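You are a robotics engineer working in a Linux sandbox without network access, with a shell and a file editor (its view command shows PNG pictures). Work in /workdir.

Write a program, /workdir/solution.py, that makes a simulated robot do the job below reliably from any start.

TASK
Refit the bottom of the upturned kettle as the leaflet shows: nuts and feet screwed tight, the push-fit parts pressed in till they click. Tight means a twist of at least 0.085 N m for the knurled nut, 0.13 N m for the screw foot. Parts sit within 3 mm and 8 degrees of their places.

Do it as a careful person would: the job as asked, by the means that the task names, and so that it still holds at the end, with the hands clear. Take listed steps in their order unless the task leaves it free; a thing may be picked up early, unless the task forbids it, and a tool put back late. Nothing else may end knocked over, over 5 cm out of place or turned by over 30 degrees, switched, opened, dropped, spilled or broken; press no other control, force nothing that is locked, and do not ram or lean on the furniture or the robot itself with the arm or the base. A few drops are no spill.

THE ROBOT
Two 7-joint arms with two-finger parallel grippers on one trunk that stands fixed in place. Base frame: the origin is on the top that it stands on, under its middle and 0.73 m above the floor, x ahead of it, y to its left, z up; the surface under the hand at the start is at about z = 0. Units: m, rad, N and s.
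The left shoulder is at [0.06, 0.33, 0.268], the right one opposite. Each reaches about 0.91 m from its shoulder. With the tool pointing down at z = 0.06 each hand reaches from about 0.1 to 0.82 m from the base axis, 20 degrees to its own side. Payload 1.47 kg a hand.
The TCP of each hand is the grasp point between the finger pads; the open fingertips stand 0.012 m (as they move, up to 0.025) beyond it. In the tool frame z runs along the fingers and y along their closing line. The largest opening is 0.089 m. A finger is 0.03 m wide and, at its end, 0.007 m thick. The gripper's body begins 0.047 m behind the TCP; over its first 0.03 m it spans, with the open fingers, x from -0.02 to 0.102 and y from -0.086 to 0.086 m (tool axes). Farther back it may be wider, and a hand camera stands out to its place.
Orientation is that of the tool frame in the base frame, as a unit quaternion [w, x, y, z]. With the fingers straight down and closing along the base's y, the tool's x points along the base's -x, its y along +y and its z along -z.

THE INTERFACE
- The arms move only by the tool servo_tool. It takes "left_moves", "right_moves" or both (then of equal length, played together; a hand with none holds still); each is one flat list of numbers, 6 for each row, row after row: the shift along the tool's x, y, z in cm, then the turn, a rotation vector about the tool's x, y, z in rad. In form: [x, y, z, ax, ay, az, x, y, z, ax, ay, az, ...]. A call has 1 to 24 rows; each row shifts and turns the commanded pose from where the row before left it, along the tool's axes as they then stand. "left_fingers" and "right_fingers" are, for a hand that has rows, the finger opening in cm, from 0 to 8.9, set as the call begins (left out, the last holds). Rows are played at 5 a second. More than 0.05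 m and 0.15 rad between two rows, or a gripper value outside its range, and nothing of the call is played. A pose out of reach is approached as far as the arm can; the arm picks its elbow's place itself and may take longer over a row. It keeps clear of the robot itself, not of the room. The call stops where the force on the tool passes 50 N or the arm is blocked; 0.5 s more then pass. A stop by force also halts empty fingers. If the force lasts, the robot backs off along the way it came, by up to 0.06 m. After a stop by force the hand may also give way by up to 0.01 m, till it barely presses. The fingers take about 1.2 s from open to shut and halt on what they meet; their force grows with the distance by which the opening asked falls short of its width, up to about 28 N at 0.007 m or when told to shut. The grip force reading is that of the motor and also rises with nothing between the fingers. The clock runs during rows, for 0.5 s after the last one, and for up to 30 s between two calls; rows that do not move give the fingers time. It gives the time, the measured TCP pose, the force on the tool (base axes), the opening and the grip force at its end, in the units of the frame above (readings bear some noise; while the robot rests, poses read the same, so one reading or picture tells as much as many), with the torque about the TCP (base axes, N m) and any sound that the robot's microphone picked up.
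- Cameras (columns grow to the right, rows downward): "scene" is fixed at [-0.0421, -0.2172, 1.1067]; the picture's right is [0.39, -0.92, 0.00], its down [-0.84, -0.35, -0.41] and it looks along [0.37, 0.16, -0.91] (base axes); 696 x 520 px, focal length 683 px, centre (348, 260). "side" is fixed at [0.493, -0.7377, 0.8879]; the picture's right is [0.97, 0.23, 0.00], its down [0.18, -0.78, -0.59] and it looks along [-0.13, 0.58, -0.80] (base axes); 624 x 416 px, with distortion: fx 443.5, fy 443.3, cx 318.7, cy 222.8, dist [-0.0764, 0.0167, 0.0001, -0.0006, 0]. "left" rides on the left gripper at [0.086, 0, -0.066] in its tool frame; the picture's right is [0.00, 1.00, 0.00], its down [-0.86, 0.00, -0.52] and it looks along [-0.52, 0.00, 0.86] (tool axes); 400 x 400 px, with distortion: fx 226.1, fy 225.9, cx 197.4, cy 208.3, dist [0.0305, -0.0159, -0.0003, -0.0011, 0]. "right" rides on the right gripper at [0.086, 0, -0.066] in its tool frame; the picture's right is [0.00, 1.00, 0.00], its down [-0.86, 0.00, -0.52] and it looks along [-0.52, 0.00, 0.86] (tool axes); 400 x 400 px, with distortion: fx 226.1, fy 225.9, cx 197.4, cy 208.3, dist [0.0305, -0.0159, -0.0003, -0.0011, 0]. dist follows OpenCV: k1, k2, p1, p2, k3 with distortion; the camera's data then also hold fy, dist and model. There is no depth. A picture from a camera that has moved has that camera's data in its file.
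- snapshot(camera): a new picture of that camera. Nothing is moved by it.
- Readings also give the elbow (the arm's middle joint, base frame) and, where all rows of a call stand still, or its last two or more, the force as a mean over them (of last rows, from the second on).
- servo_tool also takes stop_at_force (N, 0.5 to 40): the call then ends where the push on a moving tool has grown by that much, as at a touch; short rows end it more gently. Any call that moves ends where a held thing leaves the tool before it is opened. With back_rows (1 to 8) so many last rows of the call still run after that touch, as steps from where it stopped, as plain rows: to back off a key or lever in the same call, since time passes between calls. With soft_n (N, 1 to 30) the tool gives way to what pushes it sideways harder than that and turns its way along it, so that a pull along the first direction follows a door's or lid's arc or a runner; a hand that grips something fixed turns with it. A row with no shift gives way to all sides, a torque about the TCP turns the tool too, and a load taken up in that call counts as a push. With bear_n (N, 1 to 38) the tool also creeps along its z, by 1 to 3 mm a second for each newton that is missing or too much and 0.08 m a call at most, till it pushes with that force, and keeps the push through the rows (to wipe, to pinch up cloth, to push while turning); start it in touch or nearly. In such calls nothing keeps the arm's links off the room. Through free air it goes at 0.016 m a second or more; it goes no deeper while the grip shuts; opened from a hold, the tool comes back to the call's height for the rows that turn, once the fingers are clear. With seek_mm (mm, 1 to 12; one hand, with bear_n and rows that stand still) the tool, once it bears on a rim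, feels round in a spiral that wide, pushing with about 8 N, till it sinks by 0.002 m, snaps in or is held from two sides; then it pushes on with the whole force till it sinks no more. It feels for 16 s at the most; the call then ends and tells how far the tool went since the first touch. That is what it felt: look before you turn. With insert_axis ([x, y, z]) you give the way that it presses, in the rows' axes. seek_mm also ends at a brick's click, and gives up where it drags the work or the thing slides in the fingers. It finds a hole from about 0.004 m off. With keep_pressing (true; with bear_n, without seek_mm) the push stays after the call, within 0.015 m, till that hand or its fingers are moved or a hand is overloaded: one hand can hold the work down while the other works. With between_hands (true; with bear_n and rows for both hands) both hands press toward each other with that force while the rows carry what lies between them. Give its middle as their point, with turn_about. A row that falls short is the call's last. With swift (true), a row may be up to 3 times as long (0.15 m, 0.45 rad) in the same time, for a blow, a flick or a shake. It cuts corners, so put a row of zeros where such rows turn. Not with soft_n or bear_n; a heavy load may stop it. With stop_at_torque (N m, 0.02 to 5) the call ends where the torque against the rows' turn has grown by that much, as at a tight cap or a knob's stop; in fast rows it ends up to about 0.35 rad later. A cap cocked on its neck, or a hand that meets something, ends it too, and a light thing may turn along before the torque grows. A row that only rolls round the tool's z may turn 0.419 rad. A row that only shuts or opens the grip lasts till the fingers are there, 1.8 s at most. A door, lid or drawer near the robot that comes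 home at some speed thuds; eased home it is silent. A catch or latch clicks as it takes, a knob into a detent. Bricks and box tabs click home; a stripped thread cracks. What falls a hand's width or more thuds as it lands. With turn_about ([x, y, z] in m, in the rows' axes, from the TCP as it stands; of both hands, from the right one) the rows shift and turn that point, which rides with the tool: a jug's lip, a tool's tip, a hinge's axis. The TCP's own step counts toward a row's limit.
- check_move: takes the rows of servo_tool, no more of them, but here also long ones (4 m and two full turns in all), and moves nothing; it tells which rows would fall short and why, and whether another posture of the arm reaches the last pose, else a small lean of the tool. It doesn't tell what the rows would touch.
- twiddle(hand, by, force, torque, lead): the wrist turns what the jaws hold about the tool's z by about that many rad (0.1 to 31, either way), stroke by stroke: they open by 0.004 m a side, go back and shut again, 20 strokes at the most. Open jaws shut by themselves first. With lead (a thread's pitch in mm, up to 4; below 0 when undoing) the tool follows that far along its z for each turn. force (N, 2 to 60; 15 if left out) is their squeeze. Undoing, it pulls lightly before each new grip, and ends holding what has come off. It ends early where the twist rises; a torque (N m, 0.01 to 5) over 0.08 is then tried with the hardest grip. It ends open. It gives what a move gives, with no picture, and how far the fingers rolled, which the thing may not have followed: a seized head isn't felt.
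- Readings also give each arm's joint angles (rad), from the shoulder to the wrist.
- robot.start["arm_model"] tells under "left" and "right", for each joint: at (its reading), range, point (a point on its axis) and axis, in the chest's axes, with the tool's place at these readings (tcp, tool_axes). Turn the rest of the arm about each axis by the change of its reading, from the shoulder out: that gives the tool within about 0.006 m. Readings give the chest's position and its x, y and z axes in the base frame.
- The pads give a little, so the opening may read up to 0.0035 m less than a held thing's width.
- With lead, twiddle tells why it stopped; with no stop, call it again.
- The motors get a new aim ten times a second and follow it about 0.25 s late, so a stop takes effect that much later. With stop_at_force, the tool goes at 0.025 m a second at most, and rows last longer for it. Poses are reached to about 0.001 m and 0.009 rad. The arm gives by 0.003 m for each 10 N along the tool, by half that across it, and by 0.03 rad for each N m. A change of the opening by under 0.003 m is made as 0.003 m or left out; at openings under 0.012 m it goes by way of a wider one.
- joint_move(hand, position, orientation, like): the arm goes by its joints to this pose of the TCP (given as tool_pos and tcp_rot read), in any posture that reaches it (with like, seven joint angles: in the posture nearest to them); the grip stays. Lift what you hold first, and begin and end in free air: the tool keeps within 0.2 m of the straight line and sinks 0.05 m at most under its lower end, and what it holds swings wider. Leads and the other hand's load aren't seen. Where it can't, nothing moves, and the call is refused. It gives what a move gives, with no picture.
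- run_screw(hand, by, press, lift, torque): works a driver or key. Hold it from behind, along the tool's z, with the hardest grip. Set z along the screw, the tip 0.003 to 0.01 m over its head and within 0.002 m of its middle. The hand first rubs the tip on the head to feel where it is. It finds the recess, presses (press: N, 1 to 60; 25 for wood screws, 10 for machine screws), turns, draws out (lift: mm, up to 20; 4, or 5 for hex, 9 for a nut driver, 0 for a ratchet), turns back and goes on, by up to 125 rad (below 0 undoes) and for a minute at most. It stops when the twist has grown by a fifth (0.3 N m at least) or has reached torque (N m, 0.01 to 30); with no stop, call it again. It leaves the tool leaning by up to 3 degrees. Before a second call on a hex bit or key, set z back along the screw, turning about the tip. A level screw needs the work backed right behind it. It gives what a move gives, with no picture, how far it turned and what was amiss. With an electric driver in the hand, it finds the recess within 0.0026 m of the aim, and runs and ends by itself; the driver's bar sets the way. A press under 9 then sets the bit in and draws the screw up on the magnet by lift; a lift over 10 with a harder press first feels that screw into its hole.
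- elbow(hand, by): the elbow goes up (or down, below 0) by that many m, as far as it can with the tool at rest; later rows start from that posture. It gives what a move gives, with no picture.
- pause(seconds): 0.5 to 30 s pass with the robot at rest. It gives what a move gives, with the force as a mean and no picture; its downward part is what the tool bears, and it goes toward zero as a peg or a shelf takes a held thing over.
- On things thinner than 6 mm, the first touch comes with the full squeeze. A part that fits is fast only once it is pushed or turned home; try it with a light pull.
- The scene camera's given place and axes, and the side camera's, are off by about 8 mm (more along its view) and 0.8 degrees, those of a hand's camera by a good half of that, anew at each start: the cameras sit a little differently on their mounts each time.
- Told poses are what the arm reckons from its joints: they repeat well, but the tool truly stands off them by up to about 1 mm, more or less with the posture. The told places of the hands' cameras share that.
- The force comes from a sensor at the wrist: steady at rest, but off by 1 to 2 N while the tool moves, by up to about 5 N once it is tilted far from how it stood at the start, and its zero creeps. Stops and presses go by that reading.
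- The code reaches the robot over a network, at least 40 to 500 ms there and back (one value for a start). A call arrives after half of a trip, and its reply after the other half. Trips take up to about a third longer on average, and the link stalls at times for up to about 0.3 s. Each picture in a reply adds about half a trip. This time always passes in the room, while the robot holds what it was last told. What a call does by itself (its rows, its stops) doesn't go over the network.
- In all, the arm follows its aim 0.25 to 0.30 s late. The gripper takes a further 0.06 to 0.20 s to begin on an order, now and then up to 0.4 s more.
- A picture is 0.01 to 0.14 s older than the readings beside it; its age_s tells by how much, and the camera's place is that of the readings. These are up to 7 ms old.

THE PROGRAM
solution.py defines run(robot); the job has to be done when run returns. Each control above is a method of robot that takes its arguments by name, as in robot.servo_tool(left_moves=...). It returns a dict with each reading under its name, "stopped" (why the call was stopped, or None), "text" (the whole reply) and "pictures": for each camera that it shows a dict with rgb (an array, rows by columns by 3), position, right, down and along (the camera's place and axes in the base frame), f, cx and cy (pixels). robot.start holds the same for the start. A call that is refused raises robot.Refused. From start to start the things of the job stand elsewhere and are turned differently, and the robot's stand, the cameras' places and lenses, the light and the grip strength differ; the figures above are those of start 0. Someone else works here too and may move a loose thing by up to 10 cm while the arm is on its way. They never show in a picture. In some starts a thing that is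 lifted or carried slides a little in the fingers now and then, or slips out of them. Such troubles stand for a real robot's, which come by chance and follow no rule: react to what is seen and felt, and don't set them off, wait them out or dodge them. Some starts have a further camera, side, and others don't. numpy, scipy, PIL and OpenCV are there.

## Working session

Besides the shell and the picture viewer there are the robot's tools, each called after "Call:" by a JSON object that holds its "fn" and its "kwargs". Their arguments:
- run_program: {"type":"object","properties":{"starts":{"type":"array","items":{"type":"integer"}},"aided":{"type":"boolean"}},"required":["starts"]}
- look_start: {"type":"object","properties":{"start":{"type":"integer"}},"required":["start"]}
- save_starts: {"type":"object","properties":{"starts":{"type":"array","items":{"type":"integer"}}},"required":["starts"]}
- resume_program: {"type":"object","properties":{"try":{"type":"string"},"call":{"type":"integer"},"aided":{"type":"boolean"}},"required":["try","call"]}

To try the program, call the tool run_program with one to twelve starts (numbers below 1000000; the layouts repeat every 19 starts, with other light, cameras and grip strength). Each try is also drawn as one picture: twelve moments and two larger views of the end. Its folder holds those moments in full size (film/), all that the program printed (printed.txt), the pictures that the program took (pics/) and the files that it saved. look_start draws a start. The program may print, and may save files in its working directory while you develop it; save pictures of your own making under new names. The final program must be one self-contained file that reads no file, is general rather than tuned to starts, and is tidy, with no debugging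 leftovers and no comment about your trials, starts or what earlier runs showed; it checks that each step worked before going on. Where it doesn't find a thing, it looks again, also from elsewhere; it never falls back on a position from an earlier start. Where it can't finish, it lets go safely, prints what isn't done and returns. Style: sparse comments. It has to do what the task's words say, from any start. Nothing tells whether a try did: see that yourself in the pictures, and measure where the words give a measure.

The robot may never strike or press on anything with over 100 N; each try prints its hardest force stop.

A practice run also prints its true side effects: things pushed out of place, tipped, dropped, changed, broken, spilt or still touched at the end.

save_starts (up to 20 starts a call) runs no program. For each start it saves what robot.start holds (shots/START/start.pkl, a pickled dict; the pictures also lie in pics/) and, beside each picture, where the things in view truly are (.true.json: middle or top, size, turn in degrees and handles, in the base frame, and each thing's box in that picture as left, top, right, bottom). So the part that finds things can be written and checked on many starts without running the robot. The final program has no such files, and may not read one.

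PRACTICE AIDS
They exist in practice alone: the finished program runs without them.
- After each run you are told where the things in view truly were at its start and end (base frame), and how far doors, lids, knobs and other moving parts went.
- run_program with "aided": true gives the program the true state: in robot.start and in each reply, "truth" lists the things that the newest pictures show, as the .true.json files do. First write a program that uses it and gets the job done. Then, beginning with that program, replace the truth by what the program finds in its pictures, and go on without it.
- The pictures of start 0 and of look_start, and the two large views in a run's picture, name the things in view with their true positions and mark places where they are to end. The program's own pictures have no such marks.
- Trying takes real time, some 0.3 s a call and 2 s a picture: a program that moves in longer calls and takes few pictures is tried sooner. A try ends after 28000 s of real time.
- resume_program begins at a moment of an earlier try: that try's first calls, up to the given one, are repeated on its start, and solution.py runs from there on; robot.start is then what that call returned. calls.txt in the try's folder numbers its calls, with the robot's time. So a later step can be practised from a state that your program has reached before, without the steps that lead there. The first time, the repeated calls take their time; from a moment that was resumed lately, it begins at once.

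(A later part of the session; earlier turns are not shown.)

Call:
{"fn": "run_program", "kwargs": {"starts": [76,78,79,80,81,83,84,85,87,89,92,93], "aided": true}}

```text
start 76: the program ran to its end; ended at 1973 s after 1348 calls; force stops 0; side effects: none; picture: runs/040_start76/film.png
truly, at the start (base frame, m): thermal cut-out middle [0.341, 0.034, 0.007], turned 96.0 degrees; kettle control middle [0.505, 0.136, 0.015], turned -36.0 degrees; ceramic spacer middle [0.23, 0.23, 0.007], turned 144.0 degrees; ceramic spacer middle [0.296, -0.007, 0.007], turned 106.0 degrees; steam pipe middle [0.4, 0.036, 0.013], turned -5.0 degrees; coupler seal middle [0.18, -0.408, 0.006], turned -16.0 degrees; bottom cover middle [0.434, -0.388, 0.022], turned 106.0 degrees; knurled nut middle [0.601, -0.087, 0.006], turned -82.0 degrees; knurled nut middle [0.229, 0.173, 0.006], turned 2.0 degrees; red link middle [0.459, 0.261, 0.006], turned 6.0 degrees; blue link middle [0.329, 0.298, 0.006], turned 57.0 degrees; pilot light middle [0.111, -0.103, 0.006], turned 177.0 degrees; switch arm middle [0.394, 0.155, 0.005], turned -126.0 degrees; switch paddle middle [0.14, 0.134, 0.006], turned 155.0 degrees; screw foot middle [0.442, 0.061, 0.007], turned 136.0 degrees; screw foot middle [0.546, -0.153, 0.007], turned -35.0 degrees
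truly, at the end (base frame, m): thermal cut-out middle [0.407, -0.121, 0.161], turned 97.0 degrees; kettle control middle [0.406, -0.121, 0.182], turned -91.0 degrees; ceramic spacer middle [0.372, -0.12, 0.161], turned 36.0 degrees; ceramic spacer middle [0.441, -0.121, 0.161], turned 79.0 degrees; steam pipe middle [0.386, -0.151, 0.167], turned -22.0 degrees; coupler seal middle [0.407, -0.12, 0.177], turned 131.0 degrees; bottom cover middle [0.407, -0.121, 0.177], turned -91.0 degrees; knurled nut middle [0.372, -0.119, 0.177], turned -114.0 degrees; knurled nut middle [0.442, -0.121, 0.177], turned 23.0 degrees; red link middle [0.393, -0.09, 0.166], turned -90.0 degrees; blue link middle [0.423, -0.091, 0.166], turned -91.0 degrees; switch arm middle [0.405, -0.184, 0.167], turned -92.0 degrees; switch paddle middle [0.404, -0.21, 0.179], turned 178.0 degrees; screw foot middle [0.408, -0.059, 0.197], turned 87.0 degrees; screw foot middle [0.459, -0.152, 0.197], turned -42.0 degrees; screw foot middle [0.353, -0.149, 0.197], turned 33.0 degrees
All parts are fitted.
sim 1973 real 2454 cpu 200 seeks 2
 1222.1  851 TROUBLE the coupler seal slipped out

start 78: the program ran to its end; ended at 1988 s after 1350 calls; force stops 0; side effects: none; picture: runs/040_start78/film.png
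truly, at the start (base frame, m): thermal cut-out middle [0.217, 0.266, 0.007], turned 150.0 degrees; kettle control middle [0.479, 0.293, 0.015], turned 39.0 degrees; ceramic spacer middle [0.405, 0.133, 0.007], turned 15.0 degrees; ceramic spacer middle [0.271, 0.006, 0.007], turned 71.0 degrees; steam pipe middle [0.471, 0.116, 0.013], turned 29.0 degrees; coupler seal middle [0.253, -0.189, 0.006], turned -175.0 degrees; bottom cover middle [0.393, -0.265, 0.022], turned -86.0 degrees; knurled nut middle [0.522, 0.128, 0.006], turned 44.0 degrees; knurled nut middle [0.38, 0.236, 0.006], turned 44.0 degrees; red link middle [0.355, 0.386, 0.006], turned 26.0 degrees; blue link middle [0.275, 0.068, 0.006], turned 147.0 degrees; pilot light middle [0.071, 0.033, 0.006], turned 21.0 degrees; switch arm middle [0.243, -0.054, 0.005], turned -145.0 degrees; switch paddle middle [0.175, 0.015, 0.006], turned -14.0 degrees; screw foot middle [0.608, 0.022, 0.007], turned 53.0 degrees; screw foot middle [0.539, -0.046, 0.007], turned -172.0 degrees
truly, at the end (base frame, m): thermal cut-out middle [0.406, -0.02, 0.161], turned 103.0 degrees; kettle control middle [0.407, -0.02, 0.182], turned -91.0 degrees; ceramic spacer middle [0.441, -0.021, 0.161], turned -7.0 degrees; ceramic spacer middle [0.371, -0.019, 0.161], turned 103.0 degrees; steam pipe middle [0.385, -0.05, 0.167], turned -1.0 degrees; coupler seal middle [0.407, -0.021, 0.177], turned -64.0 degrees; bottom cover middle [0.406, -0.02, 0.177], turned -91.0 degrees; knurled nut middle [0.441, -0.021, 0.177], turned -4.0 degrees; knurled nut middle [0.371, -0.019, 0.177], turned -30.0 degrees; red link middle [0.392, 0.01, 0.166], turned 88.0 degrees; blue link middle [0.422, 0.01, 0.166], turned 88.0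 degrees; pilot light middle [0.426, -0.051, 0.166], turned -91.0 degrees; switch arm middle [0.405, -0.084, 0.167], turned -91.0 degrees; switch paddle middle [0.404, -0.11, 0.179], turned -2.0 degrees; screw foot middle [0.458, -0.051, 0.197], turned 92.0 degrees; screw foot middle [0.353, -0.049, 0.197], turned -4.0 degrees
All parts are fitted.
sim 1988 real 2516 cpu 192 seeks 3
  294.5  173 TROUBLE stopped (right hand): the held thing left the tool; the commanded pos
  294.5  173 TROUBLE the blue link slipped out

start 79: the program ran to its end; ended at 2471 s after 1567 calls; force stops 0; side effects: none; picture: runs/040_start79/film.png
truly, at the start (base frame, m): thermal cut-out middle [0.522, 0.213, 0.007], turned 71.0 degrees; kettle control middle [0.549, 0.282, 0.015], turned 79.0 degrees; ceramic spacer middle [0.448, 0.106, 0.007], turned -97.0 degrees; ceramic spacer middle [0.553, 0.076, 0.007], turned 43.0 degrees; steam pipe middle [0.534, 0.373, 0.013], turned 126.0 degrees; coupler seal middle [0.389, -0.241, 0.006], turned -116.0 degrees; bottom cover middle [0.437, -0.379, 0.022], turned 88.0 degrees; knurled nut middle [0.265, -0.01, 0.006], turned 35.0 degrees; knurled nut middle [0.401, 0.052, 0.006], turned 171.0 degrees; red link middle [0.461, 0.272, 0.006], turned 45.0 degrees; blue link middle [0.382, -0.234, 0.017], turned 155.0 degrees; pilot light middle [0.291, 0.096, 0.006], turned -36.0 degrees; switch arm middle [0.233, 0.13, 0.005], turned 68.0 degrees; switch paddle middle [0.663, -0.119, 0.006], turned 146.0 degrees; screw foot middle [0.584, -0.033, 0.007], turned 75.0 degrees; screw foot middle [0.278, -0.179, 0.007], turned -154.0 degrees
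truly, at the end (base frame, m): thermal cut-out middle [0.455, -0.07, 0.161], turned -8.0 degrees; kettle control middle [0.455, -0.071, 0.182], turned 90.0 degrees; steam pipe middle [0.434, -0.101, 0.167], turned -173.0 degrees; coupler seal middle [0.455, -0.07, 0.177], turned -55.0 degrees; bottom cover middle [0.456, -0.071, 0.177], turned -90.0 degrees; knurled nut middle [0.49, -0.071, 0.177], turned 56.0 degrees; red link middle [0.44, -0.04, 0.166], turned -92.0 degrees; blue link middle [0.47, -0.041, 0.166], turned -91.0 degrees; pilot light middle [0.476, -0.102, 0.166], turned -20.0 degrees; switch arm middle [0.454, -0.135, 0.167], turned -91.0 degrees; switch paddle middle [0.454, -0.161, 0.179], turned 178.0 degrees; screw foot middle [0.402, -0.1, 0.197], turned -160.0 degrees; screw foot middle [0.456, -0.01, 0.197], turned -129.0 degrees; screw foot middle [0.508, -0.102, 0.197], turned -57.0 degrees; vent cap middle [0.427, -0.104, 0.193], turned -82.0 degrees
All parts are fitted.
sim 2471 real 3148 cpu 260 seeks 12
  372.4  187 TROUBLE the thermal cut-out does not go onto its seat
  630.1  367 HEARD thud, thud
  630.1  367 TROUBLE stopped (left hand): the held thing left the tool; the commanded pose
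  630.1  367 TROUBLE the red link slipped out

start 80: the program ran to its end; ended at 2869 s after 1601 calls; force stops 1, the hardest at 50 N; side effects: none; picture: runs/040_start80/film.png
truly, at the start (base frame, m): thermal cut-out middle [0.446, 0.204, 0.007], turned -171.0 degrees; kettle control middle [0.419, 0.126, 0.015], turned -50.0 degrees; ceramic spacer middle [0.535, 0.104, 0.007], turned 134.0 degrees; steam pipe middle [0.207, 0.123, 0.013], turned -18.0 degrees; coupler seal middle [0.396, -0.196, 0.006], turned -23.0 degrees; bottom cover middle [0.635, -0.245, 0.022], turned 7.0 degrees; knurled nut middle [0.272, 0.028, 0.006], turned -108.0 degrees; knurled nut middle [0.237, 0.02, 0.006], turned -137.0 degrees; red link middle [0.501, 0.334, 0.006], turned 60.0 degrees; blue link middle [0.253, 0.093, 0.006], turned -121.0 degrees; pilot light middle [0.285, 0.322, 0.006], turned 161.0 degrees; switch arm middle [0.52, -0.209, 0.005], turned 93.0 degrees; switch paddle middle [0.185, 0.009, 0.006], turned -2.0 degrees; screw foot middle [0.29, -0.184, 0.007], turned 2.0 degrees; screw foot middle [0.244, -0.092, 0.007], turned -69.0 degrees; screw foot middle [0.284, -0.234, 0.007], turned 32.0 degrees
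truly, at the end (base frame, m): thermal cut-out middle [0.406, -0.019, 0.161], turned 153.0 degrees; kettle control middle [0.406, -0.018, 0.182], turned -91.0 degrees; ceramic spacer middle [0.371, -0.018, 0.161], turned 104.0 degrees; steam pipe middle [0.385, -0.05, 0.167], turned -108.0 degrees; coupler seal middle [0.406, -0.018, 0.177], turned -49.0 degrees; bottom cover middle [0.407, -0.018, 0.177], turned -91.0 degrees; knurled nut middle [0.441, -0.02, 0.177], turned 175.0 degrees; knurled nut middle [0.371, -0.019, 0.177], turned -113.0 degrees; red link middle [0.392, 0.011, 0.166], turned -91.0 degrees; blue link middle [0.422, 0.01, 0.166], turned -90.0 degrees; pilot light middle [0.427, -0.051, 0.166], turned 22.0 degrees; switch arm middle [0.405, -0.083, 0.167], turned -91.0 degrees; switch paddle middle [0.185, 0.009, 0.006], turned -2.0 degrees; screw foot middle [0.384, -0.059, 0.199], turned 134.0 degrees; screw foot middle [0.459, -0.051, 0.197], turned -58.0 degrees; screw foot middle [0.407, 0.042, 0.197], turned 30.0 degrees
Stopped: no screw foot is to be seen
Not done: screw foot, switch paddle, vent cap
sim 2869 real 3292 cpu 243 seeks 11
 1868.9 1102 TROUBLE the screw foot does not go onto its seat
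 2095.5 1225 TROUBLE the fingers did not close on the screw foot
 2326.3 1329 TROUBLE the screw foot does not go onto its seat
 2445.4 1383 TROUBLE the screw foot slipped out

start 81: the program ran to its end; ended at 1757 s after 1220 calls; force stops 0; side effects: none; picture: runs/040_start81/film.png
truly, at the start (base frame, m): thermal cut-out middle [0.459, 0.178, 0.007], turned -116.0 degrees; kettle control middle [0.368, 0.099, 0.015], turned -90.0 degrees; ceramic spacer middle [0.307, 0.039, 0.007], turned 91.0 degrees; ceramic spacer middle [0.459, 0.248, 0.007], turned 99.0 degrees; steam pipe middle [0.512, 0.105, 0.013], turned 66.0 degrees; coupler seal middle [0.296, -0.028, 0.006], turned 176.0 degrees; bottom cover middle [0.573, -0.351, 0.022], turned 151.0 degrees; knurled nut middle [0.573, 0.042, 0.006], turned -142.0 degrees; knurled nut middle [0.557, 0.229, 0.006], turned -116.0 degrees; red link middle [0.542, 0.153, 0.006], turned 151.0 degrees; blue link middle [0.273, 0.268, 0.006], turned -29.0 degrees; pilot light middle [0.392, 0.212, 0.006], turned 40.0 degrees; switch arm middle [0.394, 0.342, 0.005], turned -14.0 degrees; switch paddle middle [0.263, -0.112, 0.006], turned 126.0 degrees; screw foot middle [0.261, 0.077, 0.007], turned 70.0 degrees; screw foot middle [0.409, -0.234, 0.007], turned 2.0 degrees
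truly, at the end (base frame, m): kettle control middle [0.455, -0.018, 0.182], turned -91.0 degrees; ceramic spacer middle [0.49, -0.018, 0.161], turned 16.0 degrees; coupler seal middle [0.455, -0.018, 0.177], turned -142.0 degrees; bottom cover middle [0.455, -0.018, 0.177], turned -90.0 degrees; knurled nut middle [0.42, -0.018, 0.177], turned -176.0 degrees; knurled nut middle [0.49, -0.018, 0.177], turned -133.0 degrees; blue link middle [0.47, 0.012, 0.166], turned 90.0 degrees; pilot light middle [0.477, -0.049, 0.166], turned -30.0 degrees; switch arm middle [0.455, -0.082, 0.167], turned -90.0 degrees; switch paddle middle [0.455, -0.108, 0.179], turned -179.0 degrees; screw foot middle [0.455, 0.043, 0.197], turned 50.0 degrees; screw foot middle [0.508, -0.049, 0.197], turned 14.0 degrees; screw foot middle [0.402, -0.049, 0.197], turned 12.0 degrees; vent cap middle [0.427, -0.051, 0.193], turned -136.0 degrees
All parts are fitted.
sim 1757 real 2278 cpu 176 seeks 1

start 83: the program ran to its end; ended at 2391 s after 1425 calls; force stops 0; side effects: none; picture: runs/040_start83/film.png
truly, at the start (base frame, m): thermal cut-out middle [0.218, -0.105, 0.007], turned -83.0 degrees; kettle control middle [0.442, 0.149, 0.015], turned -2.0 degrees; ceramic spacer middle [0.264, -0.045, 0.007], turned -54.0 degrees; ceramic spacer middle [0.528, -0.053, 0.007], turned 164.0 degrees; steam pipe middle [0.446, 0.005, 0.013], turned -120.0 degrees; coupler seal middle [0.551, -0.232, 0.006], turned -76.0 degrees; bottom cover middle [0.473, -0.342, 0.022], turned 91.0 degrees; knurled nut middle [0.195, 0.218, 0.006], turned 67.0 degrees; knurled nut middle [0.096, -0.033, 0.006], turned 19.0 degrees; red link middle [0.368, -0.002,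 0.006], turned 165.0 degrees; blue link middle [0.285, -0.274, 0.006], turned -175.0 degrees; pilot light middle [0.328, 0.155, 0.01], turned 17.0 degrees; switch arm middle [0.145, -0.187, 0.005], turned 100.0 degrees; switch paddle middle [0.541, -0.001, 0.006], turned 107.0 degrees; screw foot middle [0.232, -0.295, 0.007], turned -68.0 degrees; screw foot middle [0.226, -0.002, 0.007], turned 40.0 degrees
truly, at the end (base frame, m): thermal cut-out middle [0.406, -0.118, 0.161], turned -77.0 degrees; kettle control middle [0.405, -0.118, 0.182], turned -90.0 degrees; steam pipe middle [0.384, -0.149, 0.167], turned 135.0 degrees; bottom cover middle [0.406, -0.118, 0.177], turned -90.0 degrees; knurled nut middle [0.441, -0.119, 0.177], turned 72.0 degrees; knurled nut middle [0.371, -0.118, 0.177], turned 61.0 degrees; red link middle [0.391, -0.089, 0.166], turned -90.0 degrees; blue link middle [0.421, -0.089, 0.166], turned -90.0 degrees; pilot light middle [0.427, -0.15, 0.166], turned 6.0 degrees; switch arm middle [0.405, -0.183, 0.167], turned -90.0 degrees; switch paddle middle [0.405, -0.209, 0.179], turned 92.0 degrees; screw foot middle [0.353, -0.149, 0.197], turned -55.0 degrees; screw foot middle [0.406, -0.058, 0.197], turned -14.0 degrees; screw foot middle [0.458, -0.149, 0.197], turned -177.0 degrees; vent cap middle [0.378, -0.151, 0.193], turned 4.0 degrees
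All parts are fitted.
sim 2391 real 2964 cpu 266 seeks 2
  142.5   62 TROUBLE the fingers did not close on the ceramic spacer
 1741.1 1064 HEARD thud
 1741.1 1064 TROUBLE stopped (right hand): the held thing left the tool; the commanded pos
 1741.1 1064 TROUBLE the bottom cover slipped out

start 84: the program ran to its end; ended at 2465 s after 1530 calls; force stops 0; side effects: none; picture: runs/040_start84/film.png
truly, at the start (base frame, m): thermal cut-out middle [0.518, -0.183, 0.007], turned 144.0 degrees; kettle control middle [0.319, 0.27, 0.015], turned 55.0 degrees; ceramic spacer middle [0.373, -0.191, 0.007], turned 94.0 degrees; ceramic spacer middle [0.444, 0.04, 0.007], turned 47.0 degrees; steam pipe middle [0.407, 0.391, 0.013], turned -137.0 degrees; coupler seal middle [0.056, 0.06, 0.006], turned 138.0 degrees; bottom cover middle [0.293, -0.339, 0.022], turned -34.0 degrees; knurled nut middle [0.46, -0.07, 0.006], turned -93.0 degrees; knurled nut middle [0.506, 0.038, 0.006], turned -86.0 degrees; red link middle [0.496, -0.123, 0.006], turned 31.0 degrees; blue link middle [0.147, -0.046, 0.006], turned -71.0 degrees; pilot light middle [0.618, 0.126, 0.006], turned -45.0 degrees; switch arm middle [0.296, 0.167, 0.005], turned 81.0 degrees; switch paddle middle [0.505, 0.228, 0.006], turned 117.0 degrees; screw foot middle [0.17, -0.081, 0.007], turned -163.0 degrees; screw foot middle [0.047, -0.146, 0.007], turned -54.0 degrees
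truly, at the end (base frame, m): thermal cut-out middle [0.343, -0.018, 0.161], turned -169.0 degrees; kettle control middle [0.342, -0.018, 0.182], turned 46.0 degrees; ceramic spacer middle [0.368, -0.042, 0.161], turned 88.0 degrees; steam pipe middle [0.306, -0.025, 0.167], turned 162.0 degrees; coupler seal middle [0.343, -0.017, 0.177], turned -29.0 degrees; bottom cover middle [0.342, -0.018, 0.177], turned -135.0 degrees; red link middle [0.353, 0.014, 0.166], turned -135.0 degrees; blue link middle [0.375, -0.007, 0.166], turned -135.0 degrees; pilot light middle [0.336, -0.055, 0.166], turned -48.0 degrees; switch arm middle [0.298, -0.064, 0.167], turned -135.0 degrees; switch paddle middle [0.28, -0.082, 0.179], turned 45.0 degrees; screw foot middle [0.386, 0.025, 0.197], turned -32.0 degrees; screw foot middle [0.359, -0.077, 0.197], turned -105.0 degrees; screw foot middle [0.284, -0.003, 0.197], turned -176.0 degrees; vent cap middle [0.299, -0.022, 0.193], turned -67.0 degrees
All parts are fitted.
sim 2465 real 3021 cpu 266 seeks 4
  208.9  101 TROUBLE the fingers did not close on the ceramic spacer
  641.5  389 TROUBLE stopped (left hand): the held thing left the tool; the commanded pose
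  641.5  389 TROUBLE the pilot light slipped out
 1677.4 1059 TROUBLE the bottom cover stays too high

start 85: the program ran to its end; ended at 2002 s after 1320 calls; force stops 0; side effects: none; picture: runs/040_start85/film.png
truly, at the start (base frame, m): thermal cut-out middle [0.424, 0.182, 0.007], turned -10.0 degrees; kettle control middle [0.595, 0.003, 0.015], turned -96.0 degrees; ceramic spacer middle [0.47, 0.37, 0.007], turned 179.0 degrees; ceramic spacer middle [0.231, -0.066, 0.007], turned -81.0 degrees; steam pipe middle [0.281, 0.018, 0.013], turned 121.0 degrees; coupler seal middle [0.366, -0.195, 0.006], turned 9.0 degrees; bottom cover middle [0.491, -0.341, 0.022], turned 77.0 degrees; knurled nut middle [0.351, 0.38, 0.006], turned -56.0 degrees; knurled nut middle [0.495, 0.294, 0.006], turned -111.0 degrees; red link middle [0.423, 0.319, 0.006], turned 124.0 degrees; blue link middle [0.302, 0.344, 0.006], turned -34.0 degrees; pilot light middle [0.108, 0.2, 0.006], turned -90.0 degrees; switch arm middle [0.234, 0.125, 0.005], turned -87.0 degrees; switch paddle middle [0.172, -0.103, 0.006], turned -52.0 degrees; screw foot middle [0.551, -0.072, 0.007], turned 65.0 degrees; screw foot middle [0.151, -0.235, 0.007], turned 26.0 degrees
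truly, at the end (base frame, m): kettle control middle [0.404, -0.018, 0.182], turned -90.0 degrees; ceramic spacer middle [0.37, -0.019, 0.161], turned -178.0 degrees; ceramic spacer middle [0.44, -0.018, 0.161], turned -143.0 degrees; steam pipe middle [0.384, -0.049, 0.167], turned 103.0 degrees; coupler seal middle [0.405, -0.018, 0.177], turned -19.0 degrees; bottom cover middle [0.405, -0.018, 0.177], turned -89.0 degrees; knurled nut middle [0.44, -0.018, 0.177], turned -105.0 degrees; knurled nut middle [0.37, -0.019, 0.177], turned 136.0 degrees; red link middle [0.39, 0.011, 0.166], turned 91.0 degrees; blue link middle [0.42, 0.012, 0.166], turned -89.0 degrees; pilot light middle [0.428, -0.05, 0.166], turned -5.0 degrees; switch arm middle [0.405, -0.083, 0.167], turned -90.0 degrees; switch paddle middle [0.405, -0.109, 0.179], turned -1.0 degrees; screw foot middle [0.458, -0.049, 0.197], turned 71.0 degrees; screw foot middle [0.352, -0.049, 0.197], turned 34.0 degrees; screw foot middle [0.405, 0.042, 0.197], turned 22.0 degrees
All parts are fitted.
sim 2002 real 2585 cpu 221 seeks 2
  131.8   57 TROUBLE the fingers did not close on the ceramic spacer

start 87: the program ran to its end; ended at 2160 s after 1287 calls; force stops 0; side effects: none; picture: runs/040_start87/film.png
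truly, at the start (base frame, m): thermal cut-out middle [0.492, 0.116, 0.007], turned -2.0 degrees; kettle control middle [0.539, 0.137, 0.015], turned -179.0 degrees; ceramic spacer middle [0.483, 0.315, 0.007], turned -151.0 degrees; ceramic spacer middle [0.27, -0.055, 0.007], turned 13.0 degrees; steam pipe middle [0.498, 0.055, 0.013], turned 0.0 degrees; coupler seal middle [0.304, -0.19, 0.006], turned 63.0 degrees; bottom cover middle [0.629, -0.313, 0.022], turned -117.0 degrees; knurled nut middle [0.326, 0.155, 0.006], turned 31.0 degrees; knurled nut middle [0.503, 0.257, 0.006], turned -43.0 degrees; red link middle [0.597, -0.049, 0.006], turned -156.0 degrees; blue link middle [0.312, 0.031, 0.006], turned -128.0 degrees; pilot light middle [0.393, 0.378, 0.006], turned 129.0 degrees; switch arm middle [0.415, -0.242, 0.005], turned 15.0 degrees; switch paddle middle [0.237, 0.029, 0.006], turned 86.0 degrees; screw foot middle [0.26, -0.101, 0.007], turned 85.0 degrees; screw foot middle [0.329, -0.367, 0.007], turned 62.0 degrees
truly, at the end (base frame, m): thermal cut-out middle [0.456, -0.069, 0.161], turned -28.0 degrees; kettle control middle [0.455, -0.069, 0.182], turned 90.0 degrees; ceramic spacer middle [0.42, -0.07, 0.161], turned -128.0 degrees; ceramic spacer middle [0.49, -0.07, 0.161], turned 78.0 degrees; steam pipe middle [0.435, -0.101, 0.167], turned -103.0 degrees; coupler seal middle [0.455, -0.07, 0.177], turned 124.0 degrees; bottom cover middle [0.456, -0.069, 0.177], turned -90.0 degrees; knurled nut middle [0.42, -0.07, 0.177], turned 50.0 degrees; knurled nut middle [0.49, -0.07, 0.177], turned -33.0 degrees; red link middle [0.44, -0.04, 0.166], turned -90.0 degrees; blue link middle [0.47, -0.04, 0.166], turned 89.0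 degrees; pilot light middle [0.476, -0.101, 0.166], turned -79.0 degrees; switch arm middle [0.455, -0.134, 0.167], turned -90.0 degrees; switch paddle middle [0.455, -0.16, 0.179], turned -1.0 degrees; screw foot middle [0.508, -0.1, 0.197], turned 112.0 degrees; screw foot middle [0.403, -0.1, 0.197], turned 104.0 degrees
All parts are fitted.
sim 2160 real 2613 cpu 177 seeks 2

start 89: the program ran to its end; ended at 1869 s after 1224 calls; force stops 0; side effects: none; picture: runs/040_start89/film.png
truly, at the start (base frame, m): thermal cut-out middle [0.43, 0.288, 0.007], turned -137.0 degrees; kettle control middle [0.533, 0.172, 0.015], turned 103.0 degrees; ceramic spacer middle [0.671, -0.12, 0.007], turned -24.0 degrees; ceramic spacer middle [0.167, 0.035, 0.007], turned -172.0 degrees; steam pipe middle [0.16, 0.094, 0.013], turned -103.0 degrees; coupler seal middle [0.307, -0.163, 0.006], turned 180.0 degrees; bottom cover middle [0.539, -0.401, 0.022], turned 53.0 degrees; knurled nut middle [0.547, 0.038, 0.006], turned 89.0 degrees; knurled nut middle [0.493, 0.098, 0.006], turned 47.0 degrees; red link middle [0.442, 0.173, 0.006], turned -68.0 degrees; blue link middle [0.253, 0.221, 0.006], turned 128.0 degrees; pilot light middle [0.646, -0.057, 0.006], turned 71.0 degrees; switch arm middle [0.359, -0.233, 0.005], turned -24.0 degrees; switch paddle middle [0.462, 0.051, 0.006], turned 1.0 degrees; screw foot middle [0.125, -0.174, 0.007], turned 177.0 degrees; screw foot middle [0.185, -0.294, 0.007], turned 85.0 degrees
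truly, at the end (base frame, m): 
Stopped: no bottom cover is to be seen
Not done: bottom cover, screw foot, screw foot, screw foot, switch paddle, vent cap
sim 1868 real 2008 cpu 216 seeks 1
  369.9  238 TROUBLE stopped (right hand): the held thing left the tool; the commanded pos
  369.9  238 TROUBLE the red link slipped out
  420.0  264 TROUBLE stopped (right hand): the held thing left the tool; the commanded pos
  420.0  264 TROUBLE the red link slipped out

start 92: the program ran to its end; ended at 2008 s after 1327 calls; force stops 0; side effects: none; picture: runs/040_start92/film.png
truly, at the start (base frame, m): thermal cut-out middle [0.633, -0.035, 0.007], turned -3.0 degrees; kettle control middle [0.51, 0.181, 0.015], turned 2.0 degrees; ceramic spacer middle [0.601, -0.204, 0.007], turned 136.0 degrees; ceramic spacer middle [0.337, 0.384, 0.007], turned 79.0 degrees; steam pipe middle [0.241, 0.124, 0.013], turned -115.0 degrees; coupler seal middle [0.204, -0.326, 0.006], turned -67.0 degrees; bottom cover middle [0.5, -0.36, 0.022], turned 19.0 degrees; knurled nut middle [0.586, 0.009, 0.006], turned 171.0 degrees; knurled nut middle [0.442, 0.187, 0.006], turned -133.0 degrees; red link middle [0.316, -0.137, 0.006], turned -67.0 degrees; blue link middle [0.177, 0.035, 0.006], turned 32.0 degrees; pilot light middle [0.215, -0.072, 0.006], turned 96.0 degrees; switch arm middle [0.524, 0.079, 0.005], turned 49.0 degrees; switch paddle middle [0.294, -0.08, 0.006], turned -143.0 degrees; screw foot middle [0.319, 0.036, 0.007], turned -34.0 degrees; screw foot middle [0.291, -0.039, 0.007], turned 7.0 degrees
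truly, at the end (base frame, m): thermal cut-out middle [0.456, -0.071, 0.161], turned -6.0 degrees; kettle control middle [0.456, -0.071, 0.182], turned -91.0 degrees; steam pipe middle [0.435, -0.102, 0.167], turned 153.0 degrees; coupler seal middle [0.456, -0.072, 0.177], turned -117.0 degrees; bottom cover middle [0.456, -0.072, 0.177], turned -91.0 degrees; knurled nut middle [0.491, -0.072, 0.177], turned 173.0 degrees; red link middle [0.441, -0.041, 0.166], turned 89.0 degrees; blue link middle [0.471, -0.042, 0.166], turned 89.0 degrees; pilot light middle [0.477, -0.103, 0.166], turned 18.0 degrees; switch arm middle [0.454, -0.135, 0.167], turned -92.0 degrees; switch paddle middle [0.454, -0.161, 0.179], turned -2.0 degrees; screw foot middle [0.402, -0.101, 0.197], turned -29.0 degrees; screw foot middle [0.508, -0.103, 0.197], turned -31.0 degrees; screw foot middle [0.457, -0.01, 0.197], turned -140.0 degrees; vent cap middle [0.427, -0.105, 0.193], turned 101.0 degrees
All parts are fitted.
sim 2008 real 2482 cpu 161 seeks 1
 1456.4  997 TROUBLE the bottom cover stays too high

start 93: the program ran to its end; ended at 2028 s after 1328 calls; force stops 0; side effects: none; picture: runs/040_start93/film.png
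truly, at the start (base frame, m): thermal cut-out middle [0.334, 0.282, 0.007], turned 59.0 degrees; kettle control middle [0.48, 0.2, 0.015], turned -73.0 degrees; ceramic spacer middle [0.279, -0.011, 0.007], turned 40.0 degrees; ceramic spacer middle [0.37, 0.075, 0.007], turned -6.0 degrees; steam pipe middle [0.406, 0.111, 0.013], turned -140.0 degrees; coupler seal middle [0.186, 0.031, 0.006], turned -148.0 degrees; bottom cover middle [0.565, -0.362, 0.022], turned -110.0 degrees; knurled nut middle [0.234, 0.14, 0.006], turned -69.0 degrees; knurled nut middle [0.47, 0.04, 0.006], turned 95.0 degrees; red link middle [0.238, -0.055, 0.006], turned -29.0 degrees; blue link middle [0.33, 0.081, 0.011], turned -164.0 degrees; pilot light middle [0.524, -0.032, 0.006], turned 10.0 degrees; switch arm middle [0.241, 0.067, 0.005], turned -83.0 degrees; switch paddle middle [0.172, -0.33, 0.006], turned 84.0 degrees; screw foot middle [0.28, -0.323, 0.007], turned 15.0 degrees; screw foot middle [0.333, -0.378, 0.007], turned 116.0 degrees
truly, at the end (base frame, m): thermal cut-out middle [0.406, -0.121, 0.161], turned 15.0 degrees; kettle control middle [0.405, -0.122, 0.182], turned -91.0 degrees; ceramic spacer middle [0.441, -0.122, 0.161], turned 7.0 degrees; ceramic spacer middle [0.371, -0.121, 0.161], turned -25.0 degrees; steam pipe middle [0.384, -0.152, 0.167], turned -155.0 degrees; coupler seal middle [0.406, -0.121, 0.177], turned -113.0 degrees; bottom cover middle [0.406, -0.122, 0.177], turned -91.0 degrees; knurled nut middle [0.37, -0.121, 0.177], turned 161.0 degrees; knurled nut middle [0.44, -0.122, 0.177], turned 72.0 degrees; red link middle [0.391, -0.091, 0.166], turned 90.0 degrees; blue link middle [0.421, -0.092, 0.166], turned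 89.0 degrees; pilot light middle [0.426, -0.153, 0.166], turned -76.0 degrees; switch arm middle [0.405, -0.186, 0.167], turned -89.0 degrees; switch paddle middle [0.405, -0.212, 0.179], turned 179.0 degrees; screw foot middle [0.458, -0.153, 0.197], turned 41.0 degrees; screw foot middle [0.352, -0.151, 0.197], turned -177.0 degrees
All parts are fitted.
sim 2028 real 2588 cpu 210 seeks 1
```

```bash
cd /workdir; cat /tmp/lg.sh /tmp/cl.sh; grep -h -E "TROUBLE|HEARD|STOPPED" runs/040_start80/log.txt | cut -c1-170; /tmp/lg.sh 040_start80 1700 1900 170 "scan"
```

```text
#!/bin/bash
# lg.sh run from to [width]
awk -v a=$2 -v b=$3 '$1>=a && $1<=b' /workdir/runs/$1/log.txt | grep -v "${5:-SURVEY\|stroke\| scan }" | sed 's/\[v\([0-9]*\) \(.\).*/v\1\2/; s/  */ /g; s/\.0\b/./g' | cut -c1-${4:-150}
#!/bin/bash
awk -v a=$2 -v b=$3 '$1>=a && $1<=b' /workdir/runs/$1/calls_dev.txt | sed 's/  */ /g; s/_moves//; s/_fingers/_f/; s/| None//g; s/stop_at_/s/; s/; the commanded.*//' | cut -c1-${4:-170}
  285.6  143 STOPPED stopped in row 3 (left hand): it sank and bears again, or is held from two sides; the commanded pose is now the measured one [0.805, 0.042, 0.04, 2.1
 1868.9 1102 TROUBLE the screw foot does not go onto its seat
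 2091.1 1221 STOPPED stopped in row 1 (left hand): the force on the tool passed its limit at 50 N (the readings are from after the stop); the commanded pose is now the me
 2095.5 1225 TROUBLE the fingers did not close on the screw foot
 2326.3 1329 TROUBLE the screw foot does not go onto its seat
 2425.7 1370 STOPPED stopped in row 3 (left hand): it sank and bears again, or is held from two sides; the commanded pose is now the measured one [0.7, 0.017, 0.209, 2.04
 2445.4 1383 STOPPED stopped in row 1 (left hand): the held thing left the tool; the commanded pose is now the measured one [0.654, 0.021, 0.262, 2.033, -0.017, 1.082, 2.
 2445.4 1383 TROUBLE the screw foot slipped out
 1701.6 1028 v122l
 1701.6 1028 decide 2 False [(1.13, 'screw foot', [0., 0., -1.]), (1.07, 'screw foot', [0., 0., 1.]), (1.01, 'screw foot', [0., 0., -1.]), (0.97, 'screw foot', [0., 1., 0
 1701.6 1028 plan screw foot left cost 4.94 4.51 lean 30 [-0.3 1. 0. ] [ 288.8 -187.2 7.3] [ 0. 0. -1.]
 1716.3 1034 pick width 17.6 of 18.6 off [ 0.12 -0.37 -0.21]
 1717.7 1036 v123l
 1732.6 1041 v124l
 1732.6 1041 put [440. 200. 11.4] drop 2.3 lean 60 8.28
 1741.8 1047 plan screw foot left cost 6.03 5.33 lean 30 [-0. 0. 1.] [440. 200. 11.4] [-0.26 0.97 0. ]
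 1747.9 1051 v125l
 1747.9 1051 decide 1 False [(1.36, 'screw foot', [-0.3, 1., 0.]), (1.22, 'screw foot', [0., 1., 0.]), (0.91, 'screw foot', [0., 0., -1.]), (0.83, 'screw foot', [0., 0., 
 1747.9 1051 plan screw foot left cost 5.75 5.33 lean 30 [-0. 0. 1.] [444.3 204. 11.4] [-0.26 0.97 0. ]
 1753.9 1054 pick width 17.6 of 18.6 off [ 0.24 -0.47 0.44]
 1755.2 1056 v126l
 1764.4 1061 v127l
 1764.4 1061 put [440. 300. 7.3] drop 8.4 lean 60 2.2
 1775.4 1068 plan screw foot left cost 2.13 1.53 lean 0 final [440. 300. 7.3] [-0. 0. 1.]
 1780.4 1072 v128l
 1780.4 1072 decide 1 False [(1.15, 'screw foot', [-0., 0., 1.]), (1.08, 'screw foot', [0., 0., -1.]), (1.03, 'screw foot', [0., 0., 1.]), (0.73, 'screw foot', [0., 1., 0
 1780.4 1072 plan screw foot left cost 1.94 1.53 lean 0 final [439.2 301.7 7.3] [-0. 0. 1.]
 1790.1 1078 pick width 18.7 of 18.6 off [-0.29 -0.83 0.36]
 1791.4 1080 v129l
 1797.7 1085 v130l
 1797.7 1085 kettle [406.58 -19.31] -91.07 0.77
 1800.7 1088 v131l
 1800.7 1088 kettle [406.64 -19.8 ] -91.35 0.66
 1803.8 1090 over [-0.08 0. 12.7 ]
 1805.3 1091 down [ 0.22 -0.3 9.2 ] limit 6.4
 1822.8 1092 SEEK [1.82 1.2 9.2 ] 
 1842.2 1095 SEEK [-0.38 1.8 9. ] 
 1861.5 1098 SEEK [0.12 2.6 9.2 ] 
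 1864.7 1100 draw 4 [-0.1 0.1 -0.1]
 1866.9 1101 draw 9 [-0.1 0.2 -0.3]
 1868.9 1102 draw 14 [-0.3 0.2 -0.1]
 1868.9 1102 TROUBLE the screw foot does not go onto its seat
 1876.5 1107 v132l
 1876.5 1107 put [440. 200. 7.3] drop 0. lean 0 0.99
 1887.4 1114 STEP screw foot
 1887.4 1114 plan screw foot left cost 2.1 1.53 lean 0 final [ 283.6 -234.8 7.3] [0. 0. 1.]
 1896.1 1119 v133l
 1896.1 1119 decide 2 False [(1.02, 'screw foot', [0., 0., 1.]), (0.91, 'screw foot', [0., 0., -1.]), (0.81, 'screw foot', [0., 1., 0.])]
 1896.1 1119 plan screw foot left cost 1.93 1.53 lean 0 final [ 282.9 -233.9 7.3] [0. 0. 1.]
```

```bash
cd /workdir && grep -h -E "TROUBLE|HEARD|STOPPED|STEP" runs/040_start89/log.txt | cut -c1-170
```

```text
   99.6   40 STEP ceramic spacer
  139.1   72 STEP ceramic spacer
  173.7  103 STEP thermal cut-out
  213.8  135 STEP blue link
  334.1  217 STEP red link
  369.9  238 STOPPED stopped (right hand): the held thing left the tool; the commanded pose is now the measured one [0.653, 0.517, 0.363, 1.89, -1.025, 0.593, -1.597] [1.
  369.9  238 TROUBLE stopped (right hand): the held thing left the tool; the commanded pose is now the measured one
  369.9  238 TROUBLE the red link slipped out
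  371.4  239 STEP red link
  420.0  264 STOPPED stopped (right hand): the held thing left the tool; the commanded pose is now the measured one [1.072, 0.897, 0.01, 1.026, -0.349, 1.55, -0.759] [1.3
  420.0  264 TROUBLE stopped (right hand): the held thing left the tool; the commanded pose is now the measured one
  420.0  264 TROUBLE the red link slipped out
  422.0  265 STEP red link
  524.6  337 STEP steam pipe
  567.4  375 STEP pilot light
  695.2  461 STEP kettle control
  730.1  491 STEP knurled nut
  976.9  662 STEP knurled nut
 1219.8  824 STEP coupler seal
 1304.8  903 STEP switch arm
 1419.0  983 STEP bottom cover
 1446.2 1001 HEARD thud
 1446.2 1001 STOPPED stopped (right hand): the held thing left the tool; the commanded pose is now the measured one [0.066, -0.091, 0.134, 1.965, 0.014, 1.258, 0.689] [0.
 1446.2 1001 TROUBLE stopped (right hand): the held thing left the tool; the commanded pose is now the measured one
 1446.2 1001 TROUBLE the bottom cover slipped out
 1446.2 1001 STEP bottom cover
```

```bash
cd /workdir && /tmp/lg.sh 040_start80 1640 1702 210 "scan"; cat /tmp/z1.py; cat /tmp/tt.py; cat /tmp/m1.py
```

```text
 1648.3 994 v117r
 1648.3 994 plan bottom cover right cost 1.86 0.58 lean 0 final [ 635.5 -245.3 22. ] [0. 0. 1.]
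 1658.7 1000 pick width 36. of 35.6 off [ 0.22 -0.61 -0.35]
 1659.9 1002 v118r
 1667.8 1007 v119r
 1667.8 1007 in hand [ 0.08 -0.29 -0. ] [ 0. -0.2 -0.1] 0.59
 1672.5 1010 over [ 0.06 -0.09 18.3 ]
 1675. 1011 down [0.46 0.11 0.6 ] limit 7.
 1677.1 1013 laid [0.56 0.31 0.6 ] 0
 1682.2 1018 v120r
 1682.2 1018 kettle [407.43 -19.06] -90.56 0.63
 1682.2 1018 STEP screw foot
 1682.2 1018 plan screw foot left cost 2.7 1.53 lean 0 final [ 290. -184.7 7.3] [0. 0. 1.]
 1693.1 1024 v121l
 1693.1 1024 decide 1 False [(1.06, 'screw foot', [0., 0., -1.]), (1.01, 'screw foot', [0., 0., 1.]), (0.93, 'screw foot', [0., 1., 0.])]
 1693.1 1024 plan screw foot left cost 5.07 4.51 lean 30 [-0.3 1. 0. ] [ 289.4 -184.5 7.3] [ 0. 0. -1.]
 1701.6 1028 v122l
 1701.6 1028 decide 2 False [(1.13, 'screw foot', [0., 0., -1.]), (1.07, 'screw foot', [0., 0., 1.]), (1.01, 'screw foot', [0., 0., -1.]), (0.97, 'screw foot', [0., 1., 0.])]
 1701.6 1028 plan screw foot left cost 4.94 4.51 lean 30 [-0.3 1. 0. ] [ 288.8 -187.2 7.3] [ 0. 0. -1.]
import sys;sys.path.insert(0,'/workdir/dev')
from lab import *
# z1.py run "[n..]" kind crop zoom cols : crop round the true place of a kind, with the believed held pose drawn
run,ns,kind,crop,zoom,cols=sys.argv[1],eval(sys.argv[2]),sys.argv[3],int(sys.argv[4]),int(sys.argv[5]),int(sys.argv[6])
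ims=[]
for n in ns:
    b,v=replay(run,n);c=[q for q in v.truth or [] if kind in q['name']]
    q=min(c,key=lambda q:size(np.array(q['centre'])-v.tool[:3,3])) if c else None
    centre=v.project(np.array(q['centre'])) if q else np.array([200,220])
    im=np.ascontiguousarray(draw(v,v.held if len(sys.argv)>7 else [],zoom,crop,centre));cv2.putText(im,f"{n} t{q['tilt'] if q else '-'}",(4,14),0,.5,(0,255,0),1);ims.append(im)
    if q: print(n,q['centre'],q['tilt'],q['foot_top_z'])
mont(ims,cols,crop*zoom,gamma=.7)
import sys;sys.path.insert(0,'/workdir/dev')
from lab import *
# truth of a thing in the kettle's frame: run name n0 n1
run,name=sys.argv[1:3];last=None
for n in range(int(sys.argv[3]),int(sys.argv[4])+1):
    try:p=load(f'/workdir/runs/{run}/v{n:03d}.pkl')
    except Exception: break
    o=[((carry(inv(p['scene']['kettle']),np.array(q['centre']))*1000).round(1).tolist(),q['tilt'],q['yaw']) for q in p['truth'] or [] if name in q['name']]
    if str(o)!=last: print(n,p['hand'][0],round(heading(inv(p['scene']['kettle'])@state(p).pose)/DEG),o)
    last=str(o)
import sys;sys.path.insert(0,'/workdir/dev')
from lab import *
run=sys.argv[1];ns=eval(sys.argv[2])
ims=[]
for n in ns:
    p=load(f'/workdir/runs/{run}/v{n:03d}.pkl');im=np.ascontiguousarray(p['rgb'][:,:,::-1]);cv2.putText(im,str(n),(4,14),0,.5,(0,255,0),1);ims.append(im)
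mont(ims,int(sys.argv[3]),int(sys.argv[4]),gamma=.8)
```

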